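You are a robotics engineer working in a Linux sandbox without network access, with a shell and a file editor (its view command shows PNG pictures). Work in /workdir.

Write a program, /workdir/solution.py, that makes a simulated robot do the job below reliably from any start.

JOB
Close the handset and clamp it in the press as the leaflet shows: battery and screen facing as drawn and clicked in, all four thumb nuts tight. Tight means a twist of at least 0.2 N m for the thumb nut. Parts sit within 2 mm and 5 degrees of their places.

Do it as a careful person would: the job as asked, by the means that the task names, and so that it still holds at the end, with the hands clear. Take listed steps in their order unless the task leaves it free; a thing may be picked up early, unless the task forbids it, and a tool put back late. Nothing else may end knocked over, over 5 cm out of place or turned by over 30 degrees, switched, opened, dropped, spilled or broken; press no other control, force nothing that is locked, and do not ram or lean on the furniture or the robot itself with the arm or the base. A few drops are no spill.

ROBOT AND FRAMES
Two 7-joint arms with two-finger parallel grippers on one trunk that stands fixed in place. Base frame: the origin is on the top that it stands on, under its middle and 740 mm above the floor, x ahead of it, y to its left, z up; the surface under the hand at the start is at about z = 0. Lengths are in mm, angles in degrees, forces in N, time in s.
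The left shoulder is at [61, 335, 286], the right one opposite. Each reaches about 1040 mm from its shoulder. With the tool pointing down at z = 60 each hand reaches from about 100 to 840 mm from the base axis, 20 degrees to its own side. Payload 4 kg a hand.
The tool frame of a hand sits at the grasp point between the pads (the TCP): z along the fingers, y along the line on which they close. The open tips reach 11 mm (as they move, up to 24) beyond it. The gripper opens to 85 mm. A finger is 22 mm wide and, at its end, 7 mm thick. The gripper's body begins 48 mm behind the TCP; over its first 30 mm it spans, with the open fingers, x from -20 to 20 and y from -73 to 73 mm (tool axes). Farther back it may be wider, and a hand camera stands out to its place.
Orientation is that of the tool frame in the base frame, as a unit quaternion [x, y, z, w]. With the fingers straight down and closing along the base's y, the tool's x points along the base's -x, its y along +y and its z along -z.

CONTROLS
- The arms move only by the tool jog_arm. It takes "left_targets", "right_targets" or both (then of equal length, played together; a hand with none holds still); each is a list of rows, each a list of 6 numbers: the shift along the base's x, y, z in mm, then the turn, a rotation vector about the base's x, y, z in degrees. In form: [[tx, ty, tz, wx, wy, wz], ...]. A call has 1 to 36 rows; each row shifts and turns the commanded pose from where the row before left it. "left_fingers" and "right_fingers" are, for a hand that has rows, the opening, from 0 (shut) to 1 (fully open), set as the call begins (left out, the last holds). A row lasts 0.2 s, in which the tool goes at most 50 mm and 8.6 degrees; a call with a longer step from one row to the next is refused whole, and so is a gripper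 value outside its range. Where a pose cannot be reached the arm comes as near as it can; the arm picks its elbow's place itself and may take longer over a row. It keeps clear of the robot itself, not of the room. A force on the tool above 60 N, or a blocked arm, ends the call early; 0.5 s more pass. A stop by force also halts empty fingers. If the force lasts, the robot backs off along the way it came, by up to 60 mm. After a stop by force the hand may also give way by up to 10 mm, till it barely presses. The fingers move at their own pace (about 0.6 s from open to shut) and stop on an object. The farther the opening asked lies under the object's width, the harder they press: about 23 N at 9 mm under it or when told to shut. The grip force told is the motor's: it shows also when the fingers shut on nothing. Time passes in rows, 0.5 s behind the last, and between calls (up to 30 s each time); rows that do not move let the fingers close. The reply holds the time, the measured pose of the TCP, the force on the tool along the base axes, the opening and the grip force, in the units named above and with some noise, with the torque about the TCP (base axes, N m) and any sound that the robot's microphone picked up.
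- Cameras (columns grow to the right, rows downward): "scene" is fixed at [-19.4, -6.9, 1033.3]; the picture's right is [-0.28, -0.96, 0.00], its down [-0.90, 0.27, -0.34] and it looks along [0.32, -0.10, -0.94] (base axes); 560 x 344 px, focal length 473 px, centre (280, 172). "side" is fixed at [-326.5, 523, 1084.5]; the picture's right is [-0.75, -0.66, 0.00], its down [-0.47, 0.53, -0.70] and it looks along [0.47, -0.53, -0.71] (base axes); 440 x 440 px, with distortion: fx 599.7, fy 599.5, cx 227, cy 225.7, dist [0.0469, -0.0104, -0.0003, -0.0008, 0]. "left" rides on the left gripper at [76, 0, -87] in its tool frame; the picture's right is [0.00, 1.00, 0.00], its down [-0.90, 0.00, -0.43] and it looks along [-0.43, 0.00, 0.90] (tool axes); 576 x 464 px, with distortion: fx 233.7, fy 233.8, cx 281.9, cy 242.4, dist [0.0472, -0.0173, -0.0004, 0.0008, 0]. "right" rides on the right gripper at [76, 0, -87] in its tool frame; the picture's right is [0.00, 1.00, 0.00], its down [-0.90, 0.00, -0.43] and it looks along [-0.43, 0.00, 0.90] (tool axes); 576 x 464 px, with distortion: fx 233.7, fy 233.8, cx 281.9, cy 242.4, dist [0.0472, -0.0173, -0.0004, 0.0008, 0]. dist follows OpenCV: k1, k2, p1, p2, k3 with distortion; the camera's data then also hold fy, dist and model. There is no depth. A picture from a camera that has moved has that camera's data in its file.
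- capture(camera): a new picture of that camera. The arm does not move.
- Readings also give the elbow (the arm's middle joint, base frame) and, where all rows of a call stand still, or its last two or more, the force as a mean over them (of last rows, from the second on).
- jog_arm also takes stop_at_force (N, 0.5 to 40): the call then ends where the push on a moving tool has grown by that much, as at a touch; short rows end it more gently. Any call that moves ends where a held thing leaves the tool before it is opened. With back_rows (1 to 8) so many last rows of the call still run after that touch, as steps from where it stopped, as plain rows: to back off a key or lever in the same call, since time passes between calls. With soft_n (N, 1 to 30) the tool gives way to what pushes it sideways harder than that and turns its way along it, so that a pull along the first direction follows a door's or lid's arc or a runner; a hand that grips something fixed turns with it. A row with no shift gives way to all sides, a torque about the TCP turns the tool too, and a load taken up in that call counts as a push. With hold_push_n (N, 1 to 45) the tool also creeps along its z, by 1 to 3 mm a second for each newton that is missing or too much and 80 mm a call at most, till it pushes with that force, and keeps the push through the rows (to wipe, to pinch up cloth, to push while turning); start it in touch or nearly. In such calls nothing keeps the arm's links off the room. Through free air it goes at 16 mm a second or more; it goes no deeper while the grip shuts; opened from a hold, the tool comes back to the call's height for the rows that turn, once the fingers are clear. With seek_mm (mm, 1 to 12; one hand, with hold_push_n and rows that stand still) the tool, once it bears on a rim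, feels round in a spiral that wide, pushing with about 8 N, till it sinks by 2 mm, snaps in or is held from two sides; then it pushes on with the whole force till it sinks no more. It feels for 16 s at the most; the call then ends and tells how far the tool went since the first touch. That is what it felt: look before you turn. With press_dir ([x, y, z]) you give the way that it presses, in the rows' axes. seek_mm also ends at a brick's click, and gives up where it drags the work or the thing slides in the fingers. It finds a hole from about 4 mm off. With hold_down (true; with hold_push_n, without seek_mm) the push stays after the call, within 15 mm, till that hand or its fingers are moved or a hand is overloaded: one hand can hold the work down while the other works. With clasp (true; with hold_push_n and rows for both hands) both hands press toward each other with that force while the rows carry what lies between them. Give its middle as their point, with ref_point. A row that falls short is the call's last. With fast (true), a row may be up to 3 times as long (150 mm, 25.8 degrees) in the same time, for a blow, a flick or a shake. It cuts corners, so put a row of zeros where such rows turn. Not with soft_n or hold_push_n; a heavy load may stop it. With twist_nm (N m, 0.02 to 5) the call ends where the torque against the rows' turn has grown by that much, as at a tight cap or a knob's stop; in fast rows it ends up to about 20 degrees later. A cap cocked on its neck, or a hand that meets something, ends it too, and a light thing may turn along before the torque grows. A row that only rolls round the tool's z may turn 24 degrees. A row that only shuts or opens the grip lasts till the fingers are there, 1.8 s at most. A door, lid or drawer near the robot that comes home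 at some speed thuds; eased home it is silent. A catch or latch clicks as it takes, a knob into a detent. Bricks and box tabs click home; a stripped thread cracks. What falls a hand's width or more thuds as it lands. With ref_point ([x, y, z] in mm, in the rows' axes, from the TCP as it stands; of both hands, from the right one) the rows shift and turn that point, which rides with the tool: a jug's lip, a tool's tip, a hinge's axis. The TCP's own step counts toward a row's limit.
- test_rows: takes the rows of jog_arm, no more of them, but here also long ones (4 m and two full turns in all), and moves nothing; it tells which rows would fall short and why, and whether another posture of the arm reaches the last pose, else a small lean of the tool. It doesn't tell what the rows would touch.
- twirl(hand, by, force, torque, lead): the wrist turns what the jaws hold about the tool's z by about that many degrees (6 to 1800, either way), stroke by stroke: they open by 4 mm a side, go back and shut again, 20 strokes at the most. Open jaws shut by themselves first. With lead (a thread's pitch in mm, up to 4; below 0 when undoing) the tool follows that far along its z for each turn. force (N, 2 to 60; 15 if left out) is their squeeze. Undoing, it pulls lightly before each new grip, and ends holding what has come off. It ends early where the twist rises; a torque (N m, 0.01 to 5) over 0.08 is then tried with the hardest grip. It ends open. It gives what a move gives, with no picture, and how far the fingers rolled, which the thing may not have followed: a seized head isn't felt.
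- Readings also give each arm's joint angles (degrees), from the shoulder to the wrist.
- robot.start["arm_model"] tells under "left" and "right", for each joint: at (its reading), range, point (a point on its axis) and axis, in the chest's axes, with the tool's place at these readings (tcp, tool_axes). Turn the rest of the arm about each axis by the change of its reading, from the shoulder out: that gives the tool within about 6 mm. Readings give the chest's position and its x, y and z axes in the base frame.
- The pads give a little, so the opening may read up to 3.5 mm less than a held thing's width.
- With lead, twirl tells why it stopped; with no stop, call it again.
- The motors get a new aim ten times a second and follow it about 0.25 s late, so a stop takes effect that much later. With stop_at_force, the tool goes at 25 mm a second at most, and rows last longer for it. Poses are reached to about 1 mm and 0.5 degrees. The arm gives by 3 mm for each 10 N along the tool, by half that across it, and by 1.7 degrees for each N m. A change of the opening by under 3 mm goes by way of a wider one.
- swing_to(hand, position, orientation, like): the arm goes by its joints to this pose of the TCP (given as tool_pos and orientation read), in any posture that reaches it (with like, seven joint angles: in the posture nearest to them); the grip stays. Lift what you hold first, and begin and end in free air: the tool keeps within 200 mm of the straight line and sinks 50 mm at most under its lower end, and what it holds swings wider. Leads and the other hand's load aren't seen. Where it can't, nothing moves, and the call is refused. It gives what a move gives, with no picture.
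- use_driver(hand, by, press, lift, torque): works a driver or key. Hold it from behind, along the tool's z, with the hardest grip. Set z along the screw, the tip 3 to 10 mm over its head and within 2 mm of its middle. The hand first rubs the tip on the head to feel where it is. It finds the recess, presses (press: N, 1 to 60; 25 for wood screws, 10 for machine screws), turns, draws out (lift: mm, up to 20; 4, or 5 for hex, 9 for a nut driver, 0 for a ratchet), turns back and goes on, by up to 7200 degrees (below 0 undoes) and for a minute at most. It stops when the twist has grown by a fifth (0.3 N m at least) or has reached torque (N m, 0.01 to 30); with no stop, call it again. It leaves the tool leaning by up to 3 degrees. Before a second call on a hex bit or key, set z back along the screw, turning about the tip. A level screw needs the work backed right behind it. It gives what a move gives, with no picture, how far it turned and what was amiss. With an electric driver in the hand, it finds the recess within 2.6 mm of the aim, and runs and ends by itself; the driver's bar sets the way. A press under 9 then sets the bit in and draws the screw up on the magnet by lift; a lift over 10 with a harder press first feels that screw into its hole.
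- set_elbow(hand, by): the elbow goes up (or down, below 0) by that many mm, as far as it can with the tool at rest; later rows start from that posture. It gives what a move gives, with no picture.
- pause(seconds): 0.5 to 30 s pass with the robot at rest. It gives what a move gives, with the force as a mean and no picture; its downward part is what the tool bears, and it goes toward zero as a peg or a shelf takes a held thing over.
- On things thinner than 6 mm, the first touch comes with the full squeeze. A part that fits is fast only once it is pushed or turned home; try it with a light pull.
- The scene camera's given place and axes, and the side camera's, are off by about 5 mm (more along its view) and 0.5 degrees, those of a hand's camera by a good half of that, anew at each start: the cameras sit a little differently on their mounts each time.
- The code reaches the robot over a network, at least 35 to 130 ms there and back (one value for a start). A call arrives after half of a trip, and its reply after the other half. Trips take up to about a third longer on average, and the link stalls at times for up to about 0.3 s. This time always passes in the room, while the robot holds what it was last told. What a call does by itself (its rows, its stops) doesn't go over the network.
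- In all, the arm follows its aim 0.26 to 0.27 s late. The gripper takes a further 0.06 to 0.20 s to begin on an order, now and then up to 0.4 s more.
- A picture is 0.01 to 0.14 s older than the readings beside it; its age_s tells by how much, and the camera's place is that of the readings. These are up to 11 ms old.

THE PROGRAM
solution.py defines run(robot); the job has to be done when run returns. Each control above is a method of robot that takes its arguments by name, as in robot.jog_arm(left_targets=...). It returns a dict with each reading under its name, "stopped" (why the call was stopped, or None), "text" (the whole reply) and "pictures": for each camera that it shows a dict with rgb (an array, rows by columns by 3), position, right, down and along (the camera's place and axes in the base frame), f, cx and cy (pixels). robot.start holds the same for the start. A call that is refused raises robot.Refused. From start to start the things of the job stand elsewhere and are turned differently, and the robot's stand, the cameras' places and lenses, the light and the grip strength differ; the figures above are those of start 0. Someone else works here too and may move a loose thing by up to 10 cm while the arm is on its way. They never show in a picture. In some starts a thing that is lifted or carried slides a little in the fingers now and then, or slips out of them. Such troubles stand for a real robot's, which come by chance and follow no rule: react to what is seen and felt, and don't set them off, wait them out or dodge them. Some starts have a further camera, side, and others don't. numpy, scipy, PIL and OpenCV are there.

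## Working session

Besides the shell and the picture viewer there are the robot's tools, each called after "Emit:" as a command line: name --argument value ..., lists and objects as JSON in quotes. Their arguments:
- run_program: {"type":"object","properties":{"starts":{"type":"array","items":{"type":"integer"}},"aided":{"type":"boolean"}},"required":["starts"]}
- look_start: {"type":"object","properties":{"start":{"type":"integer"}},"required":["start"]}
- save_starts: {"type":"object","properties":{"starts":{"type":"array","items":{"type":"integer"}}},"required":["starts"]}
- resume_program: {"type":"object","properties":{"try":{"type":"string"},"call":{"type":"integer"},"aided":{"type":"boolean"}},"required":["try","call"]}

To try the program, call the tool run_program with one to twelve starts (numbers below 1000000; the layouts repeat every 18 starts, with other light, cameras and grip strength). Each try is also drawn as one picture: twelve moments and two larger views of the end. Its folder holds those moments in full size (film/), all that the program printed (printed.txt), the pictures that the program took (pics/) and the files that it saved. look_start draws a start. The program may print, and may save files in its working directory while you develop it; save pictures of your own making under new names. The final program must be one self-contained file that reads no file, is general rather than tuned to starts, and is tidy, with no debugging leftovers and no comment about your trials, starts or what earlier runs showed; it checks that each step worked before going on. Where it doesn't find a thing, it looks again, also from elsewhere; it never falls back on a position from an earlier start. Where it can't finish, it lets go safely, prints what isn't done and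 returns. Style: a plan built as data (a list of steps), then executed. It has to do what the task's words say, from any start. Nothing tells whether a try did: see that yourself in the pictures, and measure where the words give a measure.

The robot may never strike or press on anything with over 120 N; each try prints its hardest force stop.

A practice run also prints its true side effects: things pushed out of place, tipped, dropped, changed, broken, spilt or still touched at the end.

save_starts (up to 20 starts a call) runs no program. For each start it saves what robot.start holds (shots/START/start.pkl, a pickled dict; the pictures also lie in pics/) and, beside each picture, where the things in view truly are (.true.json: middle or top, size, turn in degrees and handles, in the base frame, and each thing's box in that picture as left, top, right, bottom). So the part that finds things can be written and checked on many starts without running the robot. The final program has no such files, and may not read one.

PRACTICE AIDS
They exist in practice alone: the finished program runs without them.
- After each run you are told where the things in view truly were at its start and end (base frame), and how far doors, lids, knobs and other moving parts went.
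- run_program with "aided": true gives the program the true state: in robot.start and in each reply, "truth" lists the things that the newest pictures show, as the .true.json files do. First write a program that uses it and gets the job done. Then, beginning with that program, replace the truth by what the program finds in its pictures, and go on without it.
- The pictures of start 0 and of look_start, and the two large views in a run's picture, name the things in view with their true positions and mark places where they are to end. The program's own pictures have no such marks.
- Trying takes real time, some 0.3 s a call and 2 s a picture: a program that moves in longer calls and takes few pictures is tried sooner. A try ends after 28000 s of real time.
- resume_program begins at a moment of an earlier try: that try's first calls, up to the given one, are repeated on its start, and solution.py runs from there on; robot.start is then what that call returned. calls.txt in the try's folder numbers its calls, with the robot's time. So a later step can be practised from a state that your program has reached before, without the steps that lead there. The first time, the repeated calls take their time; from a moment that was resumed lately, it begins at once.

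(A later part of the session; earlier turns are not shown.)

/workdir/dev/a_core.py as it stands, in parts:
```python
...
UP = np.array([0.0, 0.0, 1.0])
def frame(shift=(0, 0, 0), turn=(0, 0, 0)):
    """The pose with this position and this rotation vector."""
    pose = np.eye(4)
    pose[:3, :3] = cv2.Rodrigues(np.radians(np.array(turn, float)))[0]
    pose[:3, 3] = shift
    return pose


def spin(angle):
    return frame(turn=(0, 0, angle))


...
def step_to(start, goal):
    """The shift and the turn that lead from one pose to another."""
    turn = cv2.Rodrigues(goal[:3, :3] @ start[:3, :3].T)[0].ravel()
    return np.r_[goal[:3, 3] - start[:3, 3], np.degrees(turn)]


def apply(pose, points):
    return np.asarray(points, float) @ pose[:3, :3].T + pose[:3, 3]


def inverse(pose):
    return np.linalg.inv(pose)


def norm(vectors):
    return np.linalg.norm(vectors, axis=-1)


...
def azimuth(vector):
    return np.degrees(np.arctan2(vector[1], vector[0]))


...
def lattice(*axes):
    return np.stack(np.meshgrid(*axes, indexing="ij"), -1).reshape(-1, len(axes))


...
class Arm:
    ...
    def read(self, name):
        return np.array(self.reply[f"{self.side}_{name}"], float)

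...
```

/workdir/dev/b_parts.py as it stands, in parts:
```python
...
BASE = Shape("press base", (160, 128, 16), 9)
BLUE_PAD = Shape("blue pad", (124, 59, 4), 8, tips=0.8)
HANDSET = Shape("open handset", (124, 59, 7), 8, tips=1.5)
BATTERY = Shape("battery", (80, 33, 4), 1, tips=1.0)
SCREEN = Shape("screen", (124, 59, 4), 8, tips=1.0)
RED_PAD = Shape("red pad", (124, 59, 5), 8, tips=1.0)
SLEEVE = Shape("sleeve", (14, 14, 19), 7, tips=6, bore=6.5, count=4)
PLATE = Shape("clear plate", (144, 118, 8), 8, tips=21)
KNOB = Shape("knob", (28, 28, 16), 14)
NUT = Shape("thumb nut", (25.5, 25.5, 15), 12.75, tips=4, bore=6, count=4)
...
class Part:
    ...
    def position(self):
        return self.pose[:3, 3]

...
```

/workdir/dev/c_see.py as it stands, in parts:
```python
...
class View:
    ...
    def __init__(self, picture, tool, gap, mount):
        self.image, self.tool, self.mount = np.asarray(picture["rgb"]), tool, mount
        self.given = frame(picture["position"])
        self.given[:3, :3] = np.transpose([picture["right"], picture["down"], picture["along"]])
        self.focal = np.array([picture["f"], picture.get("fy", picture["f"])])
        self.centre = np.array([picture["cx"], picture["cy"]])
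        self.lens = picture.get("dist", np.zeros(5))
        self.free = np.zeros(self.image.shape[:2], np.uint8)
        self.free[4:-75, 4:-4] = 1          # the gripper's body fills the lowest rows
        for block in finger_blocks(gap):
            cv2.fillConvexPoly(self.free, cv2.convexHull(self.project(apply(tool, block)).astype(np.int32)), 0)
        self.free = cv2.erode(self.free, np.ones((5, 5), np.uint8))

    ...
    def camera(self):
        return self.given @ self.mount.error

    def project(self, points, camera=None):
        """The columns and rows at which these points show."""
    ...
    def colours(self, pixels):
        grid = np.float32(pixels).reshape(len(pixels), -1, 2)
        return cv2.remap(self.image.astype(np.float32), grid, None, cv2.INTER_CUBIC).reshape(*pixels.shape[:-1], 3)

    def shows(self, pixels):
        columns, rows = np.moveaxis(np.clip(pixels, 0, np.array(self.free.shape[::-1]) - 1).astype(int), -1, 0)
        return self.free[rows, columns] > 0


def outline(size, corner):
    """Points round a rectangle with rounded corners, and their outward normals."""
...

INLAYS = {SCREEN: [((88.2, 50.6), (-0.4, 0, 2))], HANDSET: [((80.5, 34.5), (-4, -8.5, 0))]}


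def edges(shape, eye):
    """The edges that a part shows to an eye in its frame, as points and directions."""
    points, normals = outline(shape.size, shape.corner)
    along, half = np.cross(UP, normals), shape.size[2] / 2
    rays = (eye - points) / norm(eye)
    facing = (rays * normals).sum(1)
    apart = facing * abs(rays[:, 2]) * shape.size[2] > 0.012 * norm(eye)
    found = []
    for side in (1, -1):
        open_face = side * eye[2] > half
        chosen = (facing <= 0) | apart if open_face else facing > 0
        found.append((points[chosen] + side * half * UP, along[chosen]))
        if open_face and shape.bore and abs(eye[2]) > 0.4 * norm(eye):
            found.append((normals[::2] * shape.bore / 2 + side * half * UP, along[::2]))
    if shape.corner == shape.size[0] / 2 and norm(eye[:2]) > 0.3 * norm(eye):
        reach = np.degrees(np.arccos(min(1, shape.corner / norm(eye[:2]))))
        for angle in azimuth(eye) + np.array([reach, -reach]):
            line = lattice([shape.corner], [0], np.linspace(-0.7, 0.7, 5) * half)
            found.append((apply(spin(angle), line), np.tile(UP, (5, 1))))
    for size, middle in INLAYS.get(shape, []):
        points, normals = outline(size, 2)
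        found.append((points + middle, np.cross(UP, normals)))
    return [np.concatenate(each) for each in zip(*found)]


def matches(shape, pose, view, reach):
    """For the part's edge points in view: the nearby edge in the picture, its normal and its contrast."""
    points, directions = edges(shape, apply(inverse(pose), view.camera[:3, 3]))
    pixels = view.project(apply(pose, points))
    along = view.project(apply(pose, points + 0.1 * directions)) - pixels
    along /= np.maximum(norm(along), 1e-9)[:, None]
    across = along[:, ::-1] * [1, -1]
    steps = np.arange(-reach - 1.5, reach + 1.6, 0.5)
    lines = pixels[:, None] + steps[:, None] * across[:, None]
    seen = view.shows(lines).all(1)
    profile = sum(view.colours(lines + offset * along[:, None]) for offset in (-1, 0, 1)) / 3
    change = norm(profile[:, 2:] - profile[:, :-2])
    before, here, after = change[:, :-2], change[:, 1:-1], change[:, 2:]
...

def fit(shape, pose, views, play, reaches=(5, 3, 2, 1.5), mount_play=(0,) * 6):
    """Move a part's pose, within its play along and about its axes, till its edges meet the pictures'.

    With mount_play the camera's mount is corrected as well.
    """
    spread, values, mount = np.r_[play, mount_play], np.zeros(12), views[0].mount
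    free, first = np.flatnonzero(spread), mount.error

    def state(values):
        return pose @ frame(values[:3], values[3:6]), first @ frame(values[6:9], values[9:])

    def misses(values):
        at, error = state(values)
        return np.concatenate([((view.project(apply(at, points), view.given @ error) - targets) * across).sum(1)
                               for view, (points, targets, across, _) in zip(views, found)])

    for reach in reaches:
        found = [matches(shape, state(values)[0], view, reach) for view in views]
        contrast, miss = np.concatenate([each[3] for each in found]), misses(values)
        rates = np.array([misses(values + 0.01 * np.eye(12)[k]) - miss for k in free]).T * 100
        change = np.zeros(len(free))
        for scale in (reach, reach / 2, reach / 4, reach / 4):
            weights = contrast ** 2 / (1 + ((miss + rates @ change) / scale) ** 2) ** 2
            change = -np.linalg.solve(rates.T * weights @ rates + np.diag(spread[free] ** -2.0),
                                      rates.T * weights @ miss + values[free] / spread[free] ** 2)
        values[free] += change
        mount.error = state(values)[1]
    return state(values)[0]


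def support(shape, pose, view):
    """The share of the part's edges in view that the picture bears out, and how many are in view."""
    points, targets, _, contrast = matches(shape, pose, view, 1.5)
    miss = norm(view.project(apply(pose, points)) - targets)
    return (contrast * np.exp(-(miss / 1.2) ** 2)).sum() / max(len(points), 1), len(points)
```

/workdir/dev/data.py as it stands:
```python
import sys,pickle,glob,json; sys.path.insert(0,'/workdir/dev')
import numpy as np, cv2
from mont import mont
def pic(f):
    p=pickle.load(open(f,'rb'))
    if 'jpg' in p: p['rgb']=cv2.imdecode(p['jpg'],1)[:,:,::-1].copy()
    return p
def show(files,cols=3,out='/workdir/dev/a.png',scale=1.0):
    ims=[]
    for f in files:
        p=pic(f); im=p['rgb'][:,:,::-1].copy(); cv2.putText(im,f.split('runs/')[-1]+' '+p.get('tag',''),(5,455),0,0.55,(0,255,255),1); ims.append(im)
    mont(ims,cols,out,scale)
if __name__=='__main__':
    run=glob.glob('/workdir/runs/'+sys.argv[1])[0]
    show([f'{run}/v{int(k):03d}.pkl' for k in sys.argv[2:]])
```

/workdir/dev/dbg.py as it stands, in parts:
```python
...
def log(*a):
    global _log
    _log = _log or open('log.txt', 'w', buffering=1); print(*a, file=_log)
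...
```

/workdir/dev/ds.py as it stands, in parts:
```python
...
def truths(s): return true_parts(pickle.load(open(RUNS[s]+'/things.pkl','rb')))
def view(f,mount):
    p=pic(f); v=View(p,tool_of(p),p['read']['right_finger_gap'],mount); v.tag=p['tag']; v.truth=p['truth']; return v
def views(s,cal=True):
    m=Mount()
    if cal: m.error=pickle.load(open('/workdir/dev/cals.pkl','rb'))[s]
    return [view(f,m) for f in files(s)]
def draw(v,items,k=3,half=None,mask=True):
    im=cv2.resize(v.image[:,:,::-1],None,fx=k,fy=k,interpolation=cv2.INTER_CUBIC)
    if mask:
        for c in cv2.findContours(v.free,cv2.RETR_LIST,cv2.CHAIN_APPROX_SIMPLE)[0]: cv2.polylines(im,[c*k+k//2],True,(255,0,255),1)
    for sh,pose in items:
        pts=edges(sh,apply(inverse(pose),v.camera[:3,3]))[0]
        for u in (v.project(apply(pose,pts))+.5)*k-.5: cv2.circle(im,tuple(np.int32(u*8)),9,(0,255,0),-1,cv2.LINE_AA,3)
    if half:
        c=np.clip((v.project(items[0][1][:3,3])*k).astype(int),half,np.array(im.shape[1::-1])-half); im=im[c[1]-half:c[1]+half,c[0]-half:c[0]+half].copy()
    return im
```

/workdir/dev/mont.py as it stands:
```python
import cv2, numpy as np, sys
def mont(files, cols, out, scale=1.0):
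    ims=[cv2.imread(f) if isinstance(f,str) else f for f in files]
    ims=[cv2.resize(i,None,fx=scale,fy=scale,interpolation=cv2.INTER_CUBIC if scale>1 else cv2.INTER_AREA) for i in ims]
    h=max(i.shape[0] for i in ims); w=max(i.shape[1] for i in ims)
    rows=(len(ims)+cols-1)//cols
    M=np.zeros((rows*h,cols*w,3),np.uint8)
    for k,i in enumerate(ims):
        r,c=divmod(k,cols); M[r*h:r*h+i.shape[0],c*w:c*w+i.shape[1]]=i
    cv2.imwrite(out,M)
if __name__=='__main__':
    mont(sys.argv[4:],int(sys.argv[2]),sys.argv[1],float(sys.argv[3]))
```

View /workdir/dev/a.png

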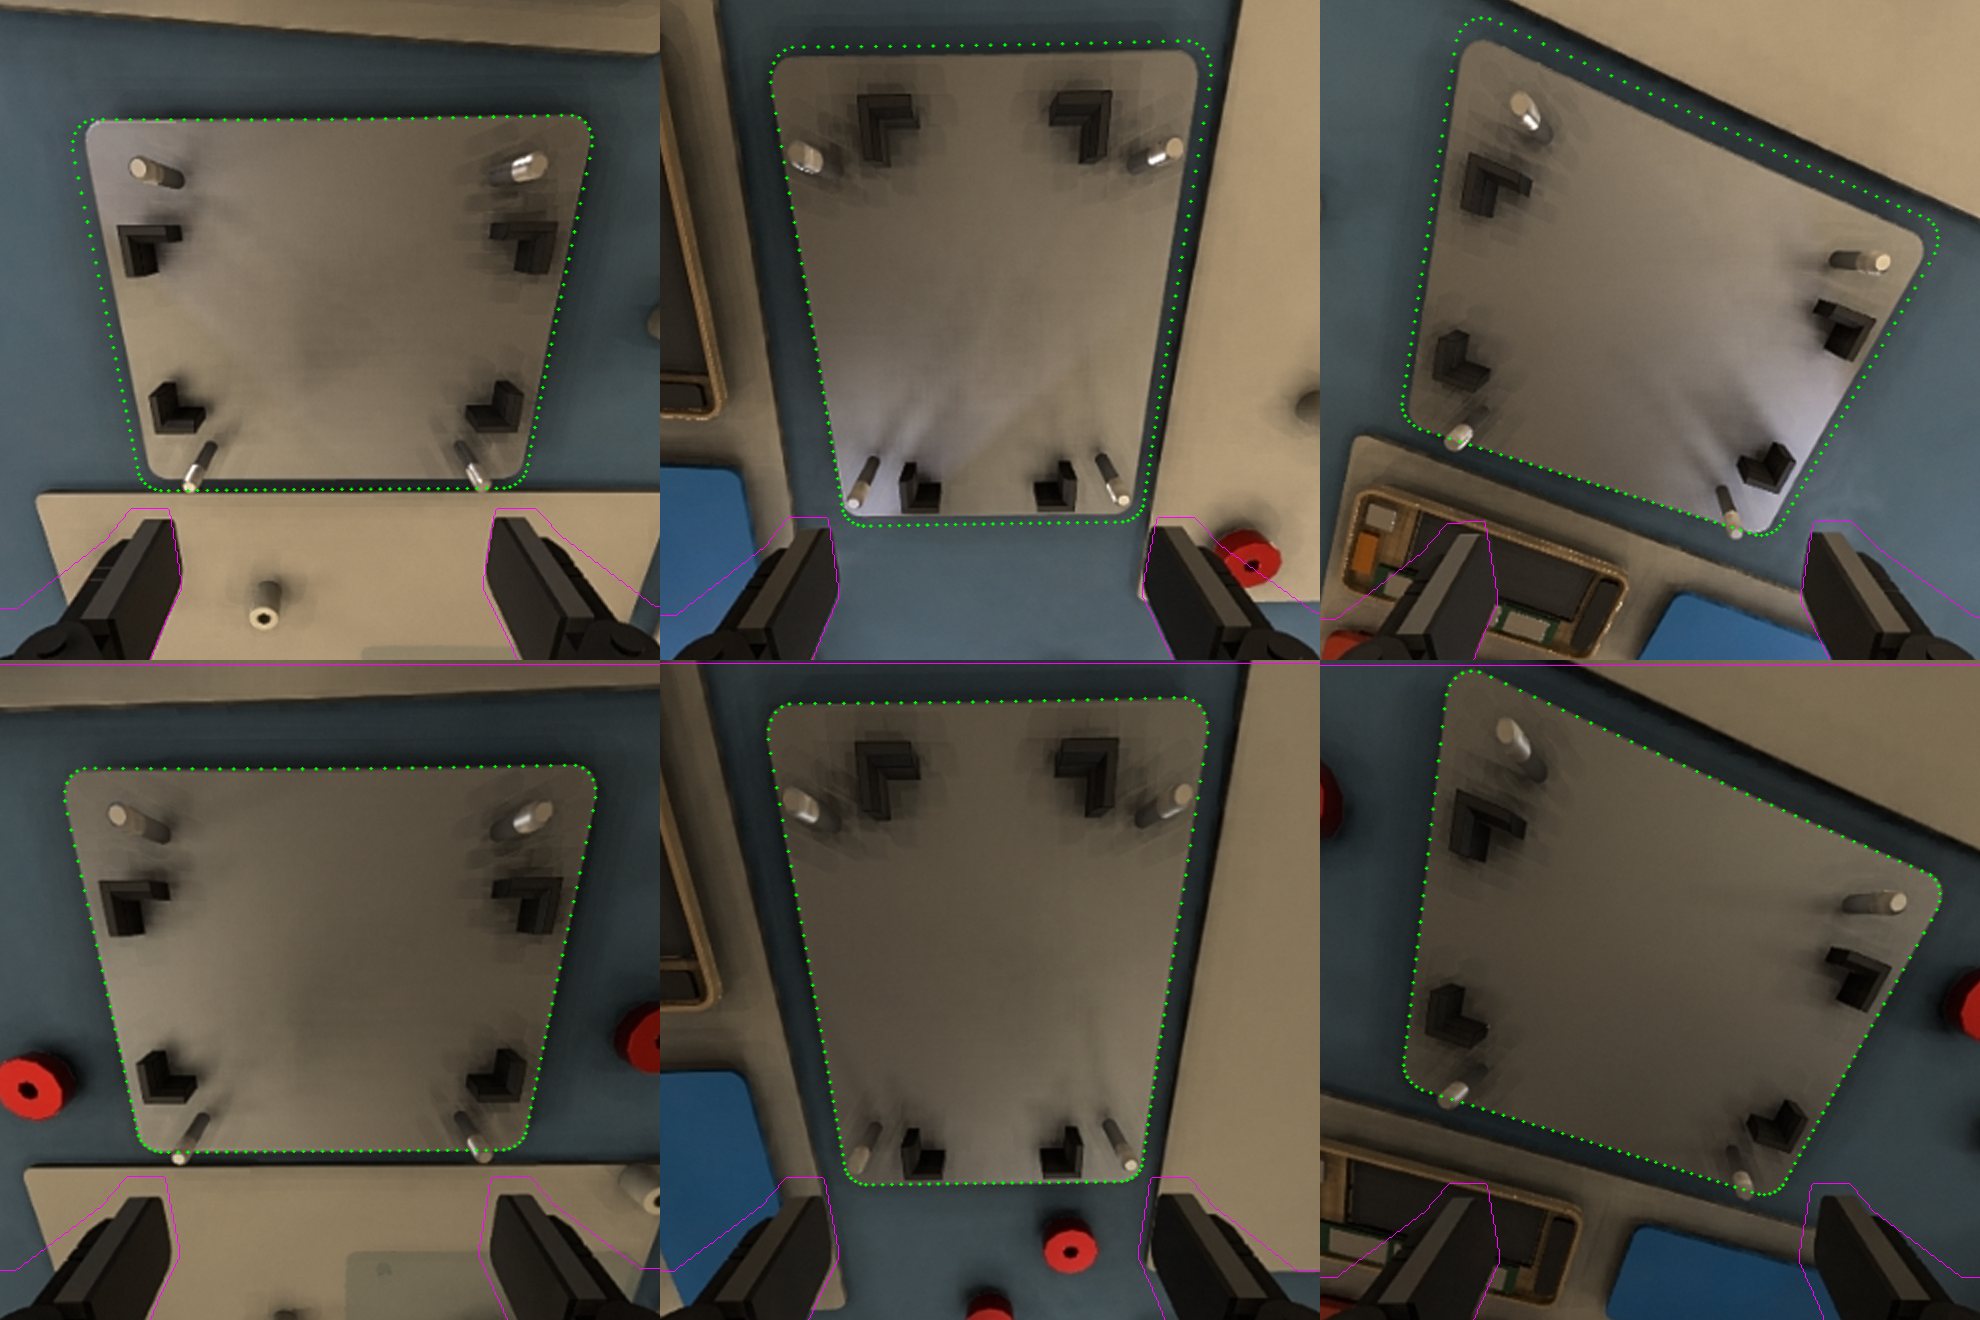

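```bash
cd /workdir/dev; python - <<'E'
s=open('c_see.py').read()
a=s.index('INLAYS = '); b=s.index('def fit(')
s=s[:a]+'''INLAYS = {SCREEN: [((88.2, 50.6), (-0.4, 0, 2))], HANDSET: [((80.5, 34.5), (-4, -8.5, 0))]}
TINTS = {BASE: (1, 0, -0.6), BLUE_PAD: (-1, 0, 1), HANDSET: (1, 0.3, -0.7), BATTERY: (-0.5, -0.5, -0.5),
         SCREEN: (0.5, 0.5, 0.5), RED_PAD: (1, -1, 0), SLEEVE: (0.7, 0.5, 0), PLATE: (-2.5, 1.6, 0.6),
         KNOB: (-0.5, -0.5, -0.5), NUT: (1, -1, 0)}


def edges(shape, eye):
    """The edges that a part shows to an eye in its frame: points, their directions, the ways outward."""
    points, normals = outline(shape.size, shape.corner)
    along, half = np.cross(UP, normals), shape.size[2] / 2
    rays = (eye - points) / norm(eye)
    facing = (rays * normals).sum(1)
    apart = facing * abs(rays[:, 2]) * shape.size[2] > 0.012 * norm(eye)
    found = []
    for side in (UP, -UP):
        if eye @ side > half:
            chosen = (facing <= 0) | apart
            found.append((points[chosen] + half * side, along[chosen], normals[chosen]))
            if shape.bore and abs(eye[2]) > 0.4 * norm(eye):
                found.append((normals[::2] * shape.bore / 2 + half * side, along[::2], -normals[::2]))
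        else:
            found.append((points[facing > 0] + half * side, along[facing > 0], normals[facing > 0] + side))
    if shape.corner == shape.size[0] / 2 and norm(eye[:2]) > 0.3 * norm(eye):
        reach = np.degrees(np.arccos(min(1, shape.corner / norm(eye[:2]))))
        for angle in azimuth(eye) + np.array([reach, -reach]):
            line = apply(spin(angle), lattice([shape.corner], [0], np.linspace(-0.7, 0.7, 5) * half))
            found.append((line, np.tile(UP, (5, 1)), line * [1, 1, 0]))
    for size, middle in INLAYS.get(shape, []):
        points, normals = outline(size, 2)
        found.append((points + middle, np.cross(UP, normals), -normals))
    return [np.concatenate(each) for each in zip(*found)]


def matches(shape, pose, view, reach):
    """For the part's edge points in view: the nearby edge in the picture, its normal and its contrast."""
    points, *ways = edges(shape, apply(inverse(pose), view.camera[:3, 3]))
    pixels = view.project(apply(pose, points))
    along, outward = (view.project(apply(pose, points + 0.1 * way)) - pixels for way in ways)
    along /= np.maximum(norm(along), 1e-9)[:, None]
    across = along[:, ::-1] * [1, -1]
    across *= np.where((across * outward).sum(1, keepdims=True) < 0, -1, 1)
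    steps = np.arange(-reach - 1.5, reach + 1.6, 0.5)
    lines = pixels[:, None] + steps[:, None] * across[:, None]
    profile = view.colours(lines + np.multiply.outer([-1, 0, 1], along)[:, :, None]).mean(0)
    drop = profile[:, :-2] - profile[:, 2:]
    change = np.maximum(drop @ TINTS[shape], 0.1 * norm(drop))
    before, here, after = change[:, :-2], change[:, 1:-1], change[:, 2:]
    peaks = np.where((here >= before) & (here > after), here, 0)
    places = steps[2:-2] + 0.25 * (before - after) / np.minimum(before - 2 * here + after, -1e-6)
    best = np.arange(len(points)), (np.sqrt(peaks) * np.exp(-0.5 * (steps[2:-2] / reach) ** 2)).argmax(1)
    targets = pixels + np.clip(places[best], -reach - 1, reach + 1)[:, None] * across
    seen = view.shows(lines).all(1)
    return points[seen], targets[seen], across[seen], np.minimum(peaks[best][seen] / 6, 1)


'''+s[b:]
s=s.replace('''        grid = np.float32(pixels).reshape(len(pixels), -1, 2)
        return cv2.remap(self.image.astype(np.float32), grid, None, cv2.INTER_CUBIC).reshape(*pixels.shape[:-1], 3)''','''        grid = np.float32(pixels).reshape(-1, *pixels.shape[-2:])
        return cv2.remap(self.image, grid, None, cv2.INTER_CUBIC).reshape(*pixels.shape[:-1], 3)''')
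s=s.replace('self.image, self.tool, self.mount = np.asarray(picture["rgb"]), tool, mount','self.image, self.tool, self.mount = np.float32(picture["rgb"]), tool, mount')
open('c_see.py','w').write(s)
s=open('ds.py').read()
s=s.replace("cv2.resize(v.image[:,:,::-1],","cv2.resize(np.uint8(v.image[:,:,::-1]),")
open('ds.py','w').write(s)
E
cat > p1.py <<'E'
from ds import *
cals={}
for s in range(18):
    V=views(s,False); b=[p for p in truths(s) if p.shape is BASE][0]; t=time.time()
    pose=fit(BASE,b.pose@frame((3,-2,0),(0,0,1)),V[5:6],(10,10,0,0,0,5),(8,5,3))
    pose=fit(BASE,pose,V[5:9],(10,10,0,0,0,5),(12,8,5,3,2,1.5,1.5),(3,3,3,.5,.5,.5))
    cals[s]=V[0].mount.error
    U=[v for v in V if support(BASE,pose,v)[1]>130]
    S=np.array([step_to(pose,fit(BASE,pose,[v],(10,10,10,0,0,5),(2,1.5,1.5)))[[0,1,2,5]] for v in U])
    print(s,step_to(b.pose,pose)[[0,1,5]],step_to(np.eye(4),cals[s]),np.array([support(BASE,pose,v)[0] for v in V[5:9]]),len(U),abs(S).max(0))
pickle.dump(cals,open('cals.pkl','wb'))
E
python p1.py
```

```text
0 [-0.24  0.26 -0.1 ] [-0.44  1.75 -3.84 -0.04  0.09  0.04] [0.99 0.92 0.97 0.96] 6 [0.82 0.2  0.55 0.06]
1 [ 0.64 -0.32  0.06] [ 1.88  0.02  4.09 -0.06 -0.22 -0.18] [0.99 0.89 0.94 0.94] 7 [1.51 1.43 1.2  0.23]
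2 [ 0.09 -0.24  0.23] [ 0.38 -1.99 -1.17  0.09  0.31  0.14] [0.99 0.92 0.6  0.93] 6 [0.77 0.84 1.2  0.11]
3 [ 0.21 -0.25  0.33] [ 0.65  1.75  0.95 -0.18 -0.07 -0.03] [0.98 0.93 0.96 0.95] 6 [1.42 0.63 0.82 0.06]
4 [ 0.31 -0.06  0.05] [ 1.11  1.02 -2.05 -0.31  0.06  0.05] [0.99 0.93 0.77 0.93] 6 [0.49 0.61 0.54 0.09]
5 [ 0.75  0.45 -0.06] [ 0.57 -0.22  4.33 -0.07 -0.02  0.06] [0.96 0.93 0.93 0.93] 6 [2.37 2.35 4.46 0.08]
6 [ 0.07 -0.2  -0.03] [-0.96  2.75  0.86 -0.12  0.42  0.2 ] [0.98 0.9  0.95 0.95] 6 [1.13 0.38 1.19 0.13]
7 [ 0.23  0.5  -0.06] [-1.58  3.95  0.68 -0.18 -0.01 -0.  ] [0.97 0.95 0.96 0.95] 7 [0.18 0.78 1.   0.09]
8 [0.8  0.3  0.14] [ 1.76 -0.03  0.5  -0.04 -0.24 -0.1 ] [0.98 0.94 0.88 0.94] 7 [0.71 1.21 1.51 0.13]
9 [-0.11 -0.56  0.56] [ 0.54  4.6  -2.75 -0.27  0.25 -0.02] [0.97 0.93 0.9  0.95] 6 [2.86 1.94 3.72 0.06]
10 [0.62 0.56 0.33] [ 0.46 -0.8  -2.25 -0.06  0.12  0.03] [0.98 0.92 0.94 0.93] 6 [0.91 0.51 1.28 0.09]
11 [0.69 0.28 0.17] [ 1.47  2.46 -5.61 -0.23 -0.1  -0.04] [0.98 0.95 0.96 0.93] 6 [0.6  0.44 1.01 0.05]
12 [0.29 0.28 0.36] [-1.99  1.54 -9.18 -0.14  0.04  0.08] [0.97 0.95 0.95 0.96] 6 [2.14 1.28 2.07 0.06]
13 [-0.29  0.15  0.06] [ 1.14 -0.3   2.44 -0.18 -0.02 -0.03] [0.97 0.86 0.95 0.94] 6 [2.04 2.05 3.98 0.13]
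14 [-0.24  0.4   0.01] [ 1.63  1.79 -1.34 -0.12  0.26  0.07] [0.97 0.92 0.95 0.93] 6 [0.06 1.09 0.69 0.07]
15 [-0.12  0.6  -0.02] [-1.4  -0.85 -3.32 -0.13 -0.17  0.01] [0.99 0.93 0.95 0.94] 6 [0.39 0.59 0.82 0.09]
16 [ 0.1  -0.46  0.02] [ 1.23  0.05 -1.52  0.19 -0.26 -0.13] [0.97 0.93 0.95 0.94] 7 [0.22 1.09 1.26 0.09]
17 [ 0.45  0.58 -0.15] [-0.28  4.41 -1.02 -0.11  0.23  0.18] [0.98 0.93 0.95 0.92] 6 [0.46 0.16 0.23 0.09]
```

```bash
cd /workdir/dev; cat > p3.py <<'E'
from ds import *
out=[];dev=[]
for s in range(18):
    V=views(s); P=truths(s); b=[p for p in P if p.shape is BASE][0]
    pose=fit(BASE,b.pose,V[5:9],(10,10,0,0,0,5))
    S=np.array([step_to(pose,fit(BASE,pose,[v],(10,10,0,0,0,5),(2,1.5,1.5)))[[0,1]] for v in V[5:9]])
    F=[]
    for sh,k in zip((BLUE_PAD,HANDSET,BATTERY,SCREEN,RED_PAD),range(9,14)):
        p=[p for p in P if p.shape is sh][0]; q=fit(sh,p.pose,[V[k]],(10,10,0,0,0,5)); r=fit(sh,q,[V[k]],(10,10,5,0,0,5),(2,2,1.5))
        F.append(np.r_[step_to(p.pose,q)[[0,1,5]],step_to(q,r)[2],support(sh,q,V[k])[0]])
    dev.append(F)
    m0=V[0].mount.error.copy()
    p2=fit(BASE,pose,V[5:9],(10,10,5,0,0,5),(2,2,1.5),(5,5,5,.5,.5,.5))
    print(s,abs(S).max(0),'z free',step_to(pose,p2)[:3],step_to(m0,V[0].mount.error))
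dev=np.array(dev); print(dev.mean(0)); print(dev.std(0)); print(abs(dev).max(0)); print(dev[...,4].min(0))
E
python p3.py
```

```text
0 [0.01 0.04] z free [-0.   -0.01  0.01] [-0.03  0.01 -0.02  0.    0.01 -0.  ]
1 [0.05 0.08] z free [-0.01  0.   -0.14] [ 0.07 -0.06  0.13 -0.   -0.01 -0.03]
2 [0.14 0.85] z free [ 0.   -0.    0.25] [-0.08  0.07 -0.24 -0.01  0.02  0.01]
3 [0.09 0.06] z free [ 0.   0.  -0.2] [ 0.04 -0.09  0.18 -0.   -0.01  0.01]
4 [0.54 0.22] z free [-0.01 -0.    0.7 ] [ 0.04  0.27 -0.66 -0.01 -0.02  0.02]
5 [0.06 0.11] z free [ 0.   -0.   -0.25] [ 0.04 -0.11  0.23 -0.   -0.03  0.06]
6 [0.1  0.06] z free [ 0.01 -0.    0.09] [-0.14  0.06 -0.07  0.01  0.03  0.01]
7 [0.17 0.04] z free [-0.   -0.   -0.13] [-0.03 -0.01  0.13  0.01  0.01 -0.01]
8 [0.11 0.26] z free [-0.    0.   -0.36] [ 0.11 -0.17  0.33 -0.   -0.04  0.02]
9 [0.12 0.33] z free [-0.01  0.    0.32] [-0.07  0.18 -0.3   0.01  0.05 -0.1 ]
10 [0.07 0.06] z free [-0.   -0.    0.26] [-0.03  0.08 -0.24 -0.01  0.01 -0.02]
11 [0.12 0.06] z free [-0.   -0.   -0.12] [ 0.07 -0.05  0.09 -0.   -0.02  0.02]
12 [0.17 0.06] z free [-0.  -0.   0.2] [-0.04  0.04 -0.22 -0.02 -0.    0.04]
13 [0.12 0.06] z free [-0.01 -0.   -0.09] [ 0.02 -0.07  0.08 -0.01 -0.   -0.01]
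14 [0.06 0.12] z free [-0.  0.  0.] [-0.04  0.   -0.01 -0.    0.02 -0.02]
15 [0.1  0.17] z free [-0.01  0.   -0.01] [ 0.02 -0.04 -0.01 -0.01 -0.02  0.05]
16 [0.11 0.08] z free [-0.   -0.   -0.35] [ 0.1  -0.12  0.32  0.01 -0.03  0.01]
17 [0.09 0.15] z free [-0.    0.    0.18] [-0.02  0.12 -0.16  0.01 -0.02  0.06]
[[-0.18 -0.08  0.06 -0.02  0.93]
 [-0.36  0.15  0.01  0.27  0.77]
 [ 0.32 -0.02  0.08  0.91  0.82]
 [-0.16 -0.1   0.07  0.51  0.89]
 [-0.31  0.05  0.08  0.23  0.92]]
[[0.46 0.53 0.34 0.23 0.01]
 [0.45 0.51 0.37 0.31 0.02]
 [0.45 0.55 0.36 0.31 0.07]
 [0.58 0.52 0.34 0.24 0.02]
 [0.53 0.45 0.34 0.26 0.02]]
[[1.06 1.17 0.75 0.48 0.94]
 [1.2  1.08 0.85 0.74 0.81]
 [0.94 1.21 0.76 1.45 0.93]
 [1.28 1.3  0.78 1.05 0.92]
 [1.25 1.05 0.8  0.68 0.95]]
[0.9  0.74 0.72 0.83 0.88]
```

```bash
cd /workdir/dev; cat > p4.py <<'E'
from ds import *
ims=[]
for s in (0,6,12):
    V=views(s); P=truths(s)
    for sh,k in zip((HANDSET,SCREEN,BATTERY),(10,12,11)):
        p=[p for p in P if p.shape is sh][0]; q=fit(sh,p.pose,[V[k]],(10,10,0,0,0,5))
        r=0.2; xs=np.arange(-66,66.01,r); ys=np.arange(34,-34.01,-r)
        pts=lattice(ys,xs,[0 if sh is HANDSET else 2])[:,[1,0,2]].reshape(len(ys),len(xs),3)
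        im=np.uint8(np.clip(V[k].colours(V[k].project(apply(q,pts)))*1.3,0,255))[:,:,::-1].copy()
        for x in range(-60,61,10): im[::6,int(round((x+66)/r))]=(255,255,0)
        for y in range(-30,31,10): im[int(round((34-y)/r)),::6]=(255,255,0)
        ims.append(im)
mont(ims,3,'a.png')
E
python p4.py
```

```text
(no output)
```

View /workdir/dev/a.png

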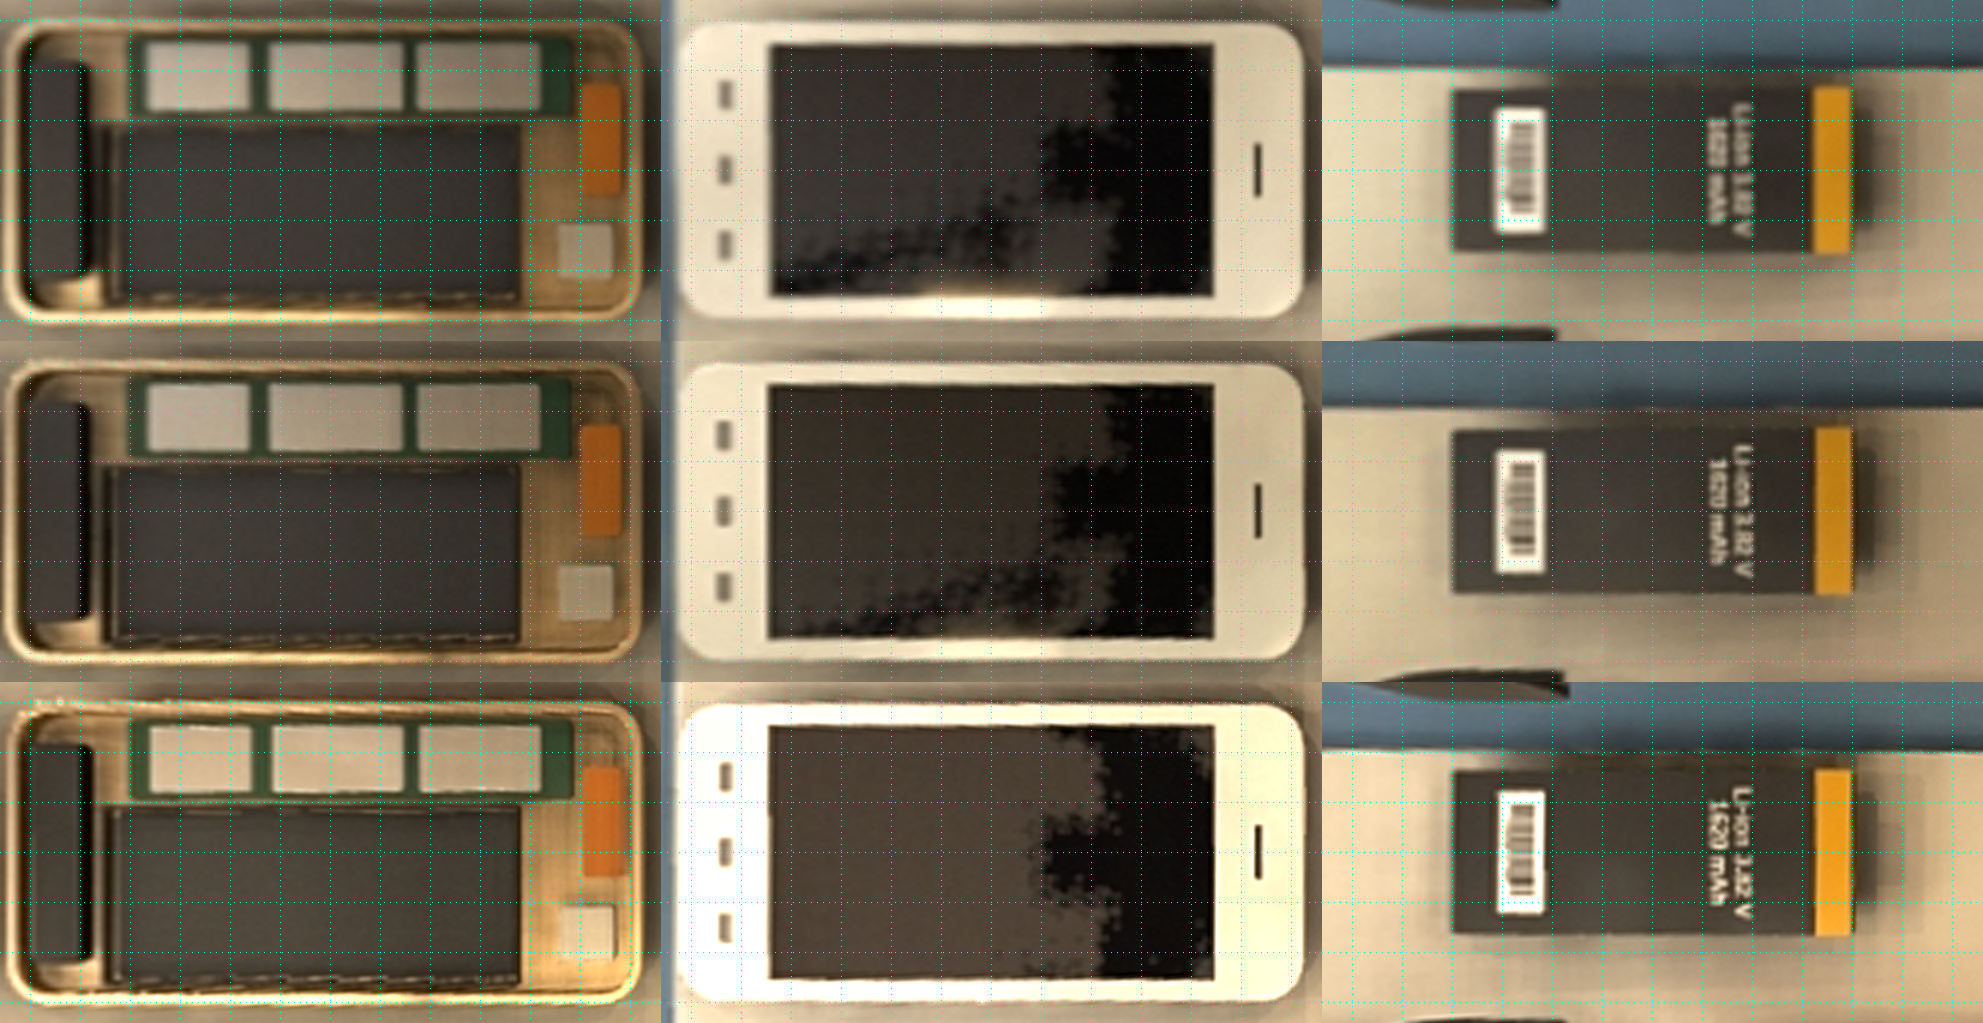

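```bash
cd /workdir/dev; cat > p5.py <<'E'
from ds import *
ring=lambda r,z: np.c_[r*np.cos(np.arange(8)*np.pi/4),r*np.sin(np.arange(8)*np.pi/4),np.full(8,z)]
PR={BASE:{'grey':lattice((-74,-30,0,30,74),(-57,0,57),[8]),'guide':np.r_[lattice((-65,65),(-27,27),[24]),lattice((-59,59),(-32.5,32.5),[24])]},
BLUE_PAD:{'blue':lattice((-55,-20,20,55),(-24,0,24),[2])},RED_PAD:{'red':lattice((-55,-20,20,55),(-24,0,24),[2.5])},
HANDSET:{'bay':lattice((-35,-5,25),(-18,0),[0]),'chips':lattice((-26,1,29),[18.5],[0]),'orange':lattice([54],(0,6,12),[0]),'gold':lattice([43],(-20,-8,4),[-1])},
SCREEN:{'dark':lattice((-38,0,38),(-19,0,19),[2]),'white':lattice((-49,49,58),(-10,10),[2]),'ear':lattice([53.3],(-3,0,3),[2]),'btn':lattice([-53.3],(-15,0,15),[2])},
BATTERY:{'black':lattice((-36,-14,-2,26),(-11,0,11),[2]),'yellow':lattice([36],(-11,0,11),[2]),'label':lattice([-26],(-10,0,10),[2])},
SLEEVE:{'ring':ring(5.2,9.5),'hole':ring(.7,9.5)},NUT:{'ring':ring(8,7.5),'hole':ring(.7,7.5)},PLATE:{'glass':lattice((-55,0,55),(-40,40),[4]),'knob':ring(8,30)}}
D={}
for s in range(18):
    V=views(s); P=truths(s)
    for p in P:
        if p.tilt>3: continue
        for v in V:
            if norm(v.camera[:2,3]-p.position[:2])>1.0*v.camera[2,3]: continue
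            q=fit(p.shape,p.pose,[v],(2,2,0,0,0,1),(2,1.5))
            sup,n=support(p.shape,q,v)
            if n<0.9*len(edges(p.shape,apply(inverse(q),v.camera[:3,3]))[0]): continue
            D.setdefault((p.shape.name,'support'),[]).append(sup)
            if sup<0.4: continue
            for k,pts in PR[p.shape].items():
                D.setdefault((p.shape.name,k),[]).append(np.median(v.colours(v.project(apply(q,pts))),0))
np.set_printoptions(precision=2)
for k,c in D.items():
    c=np.array(c)
    if c.ndim==1: print(k,len(c),np.percentile(c,[1,5,25,50,95])); continue
    L=np.log(np.maximum(c,0)+15); pc=lambda a:np.percentile(a,[1,10,50,90,99])
    print('   ',k[1],np.median(c,0).round(),'lum',pc(L.mean(1)),'r-g',pc(L[:,0]-L[:,1]),'b-g',pc(L[:,2]-L[:,1]))
E
python p5.py
```

```text
('press base', 'support') 108 [0.66 0.76 0.91 0.95 0.99]
    grey [109.  98.  84.] lum [4.41 4.54 4.71 4.9  5.04] r-g [0.02 0.05 0.09 0.14 0.16] b-g [-0.21 -0.17 -0.14 -0.09 -0.05]
    guide [33. 29. 24.] lum [3.43 3.57 3.78 3.93 4.07] r-g [0.03 0.04 0.09 0.13 0.16] b-g [-0.18 -0.15 -0.12 -0.08 -0.05]
('blue pad', 'support') 59 [0.84 0.86 0.91 0.93 0.98]
    blue [ 46.  86. 124.] lum [4.21 4.29 4.55 4.7  4.78] r-g [-0.61 -0.55 -0.51 -0.46 -0.41] b-g [0.26 0.28 0.31 0.34 0.35]
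('red pad', 'support') 45 [0.72 0.73 0.8  0.92 0.98]
    red [138.  45.  26.] lum [3.98 4.13 4.28 4.48 4.62] r-g [0.87 0.9  0.93 1.   1.04] b-g [-0.42 -0.4  -0.36 -0.32 -0.28]
('open handset', 'support') 60 [0.45 0.5  0.63 0.71 0.81]
    bay [49. 43. 37.] lum [3.77 3.83 4.06 4.24 4.35] r-g [0.03 0.05 0.07 0.12 0.14] b-g [-0.15 -0.14 -0.1  -0.07 -0.05]
    chips [126. 111.  91.] lum [4.4  4.5  4.82 5.12 5.51] r-g [0.03 0.07 0.13 0.17 0.2 ] b-g [-0.26 -0.23 -0.19 -0.14 -0.08]
    orange [132.  70.  21.] lum [4.05 4.08 4.33 4.5  4.78] r-g [0.47 0.51 0.54 0.6  0.62] b-g [-0.99 -0.96 -0.86 -0.75 -0.67]
    gold [104.  78.  50.] lum [4.17 4.29 4.49 4.88 5.36] r-g [0.15 0.21 0.25 0.29 0.32] b-g [-0.45 -0.43 -0.38 -0.34 -0.31]
('clear plate', 'support') 32 [0.68 0.73 0.79 0.82 0.98]
    glass [125. 116.  95.] lum [4.59 4.69 4.84 4.98 5.04] r-g [-0.01  0.05  0.07  0.1   0.14] b-g [-0.22 -0.21 -0.19 -0.16 -0.12]
    knob [44. 38. 31.] lum [3.63 3.78 3.96 4.16 4.22] r-g [0.04 0.06 0.1  0.14 0.17] b-g [-0.19 -0.17 -0.14 -0.09 -0.06]
('sleeve', 'support') 394 [0.5  0.68 0.73 0.78 0.94]
    ring [189. 169. 137.] lum [4.77 4.97 5.18 5.36 5.44] r-g [0.03 0.06 0.09 0.14 0.18] b-g [-0.27 -0.25 -0.18 -0.13 -0.1 ]
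    hole [35. 28. 17.] lum [2.95 3.23 3.71 4.16 4.57] r-g [-0.03  0.07  0.14  0.29  0.44] b-g [-0.84 -0.6  -0.28 -0.17 -0.03]
('battery', 'support') 58 [0.64 0.71 0.76 0.82 0.89]
    black [43. 37. 32.] lum [3.59 3.76 3.94 4.21 4.52] r-g [0.04 0.06 0.1  0.13 0.16] b-g [-0.19 -0.16 -0.12 -0.09 -0.07]
    yellow [165. 108.  20.] lum [4.19 4.32 4.52 4.71 5.  ] r-g [0.29 0.34 0.38 0.41 0.44] b-g [-1.38 -1.35 -1.28 -1.13 -0.94]
    label [181. 165. 145.] lum [4.74 4.98 5.18 5.38 5.41] r-g [0.03 0.05 0.09 0.12 0.14] b-g [-0.19 -0.17 -0.13 -0.1  -0.08]
('screen', 'support') 67 [0.73 0.76 0.8  0.88 0.97]
    dark [41. 34. 27.] lum [3.61 3.72 3.88 4.07 4.66] r-g [0.07 0.09 0.13 0.16 0.18] b-g [-0.24 -0.21 -0.16 -0.13 -0.07]
    white [179. 161. 133.] lum [4.83 4.96 5.15 5.28 5.4 ] r-g [0.04 0.06 0.11 0.14 0.15] b-g [-0.22 -0.22 -0.18 -0.14 -0.12]
    ear [95. 82. 61.] lum [3.46 3.81 4.56 4.8  5.07] r-g [0.05 0.08 0.16 0.21 0.27] b-g [-0.58 -0.36 -0.26 -0.18 -0.16]
    btn [111.  96.  77.] lum [4.28 4.45 4.7  4.92 5.1 ] r-g [0.04 0.08 0.12 0.17 0.18] b-g [-0.3  -0.25 -0.19 -0.14 -0.11]
('thumb nut', 'support') 374 [0.46 0.6  0.65 0.68 0.74]
    ring [157.  29.  20.] lum [3.56 3.77 4.16 4.48 4.79] r-g [1.07 1.2  1.36 1.44 1.49] b-g [-0.37 -0.32 -0.24 -0.11 -0.02]
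    hole [39. -0.  0.] lum [2.91 3.02 3.14 3.31 3.53] r-g [0.29 0.81 1.26 1.68 1.97] b-g [-0.2  -0.02  0.    0.    0.06]
```

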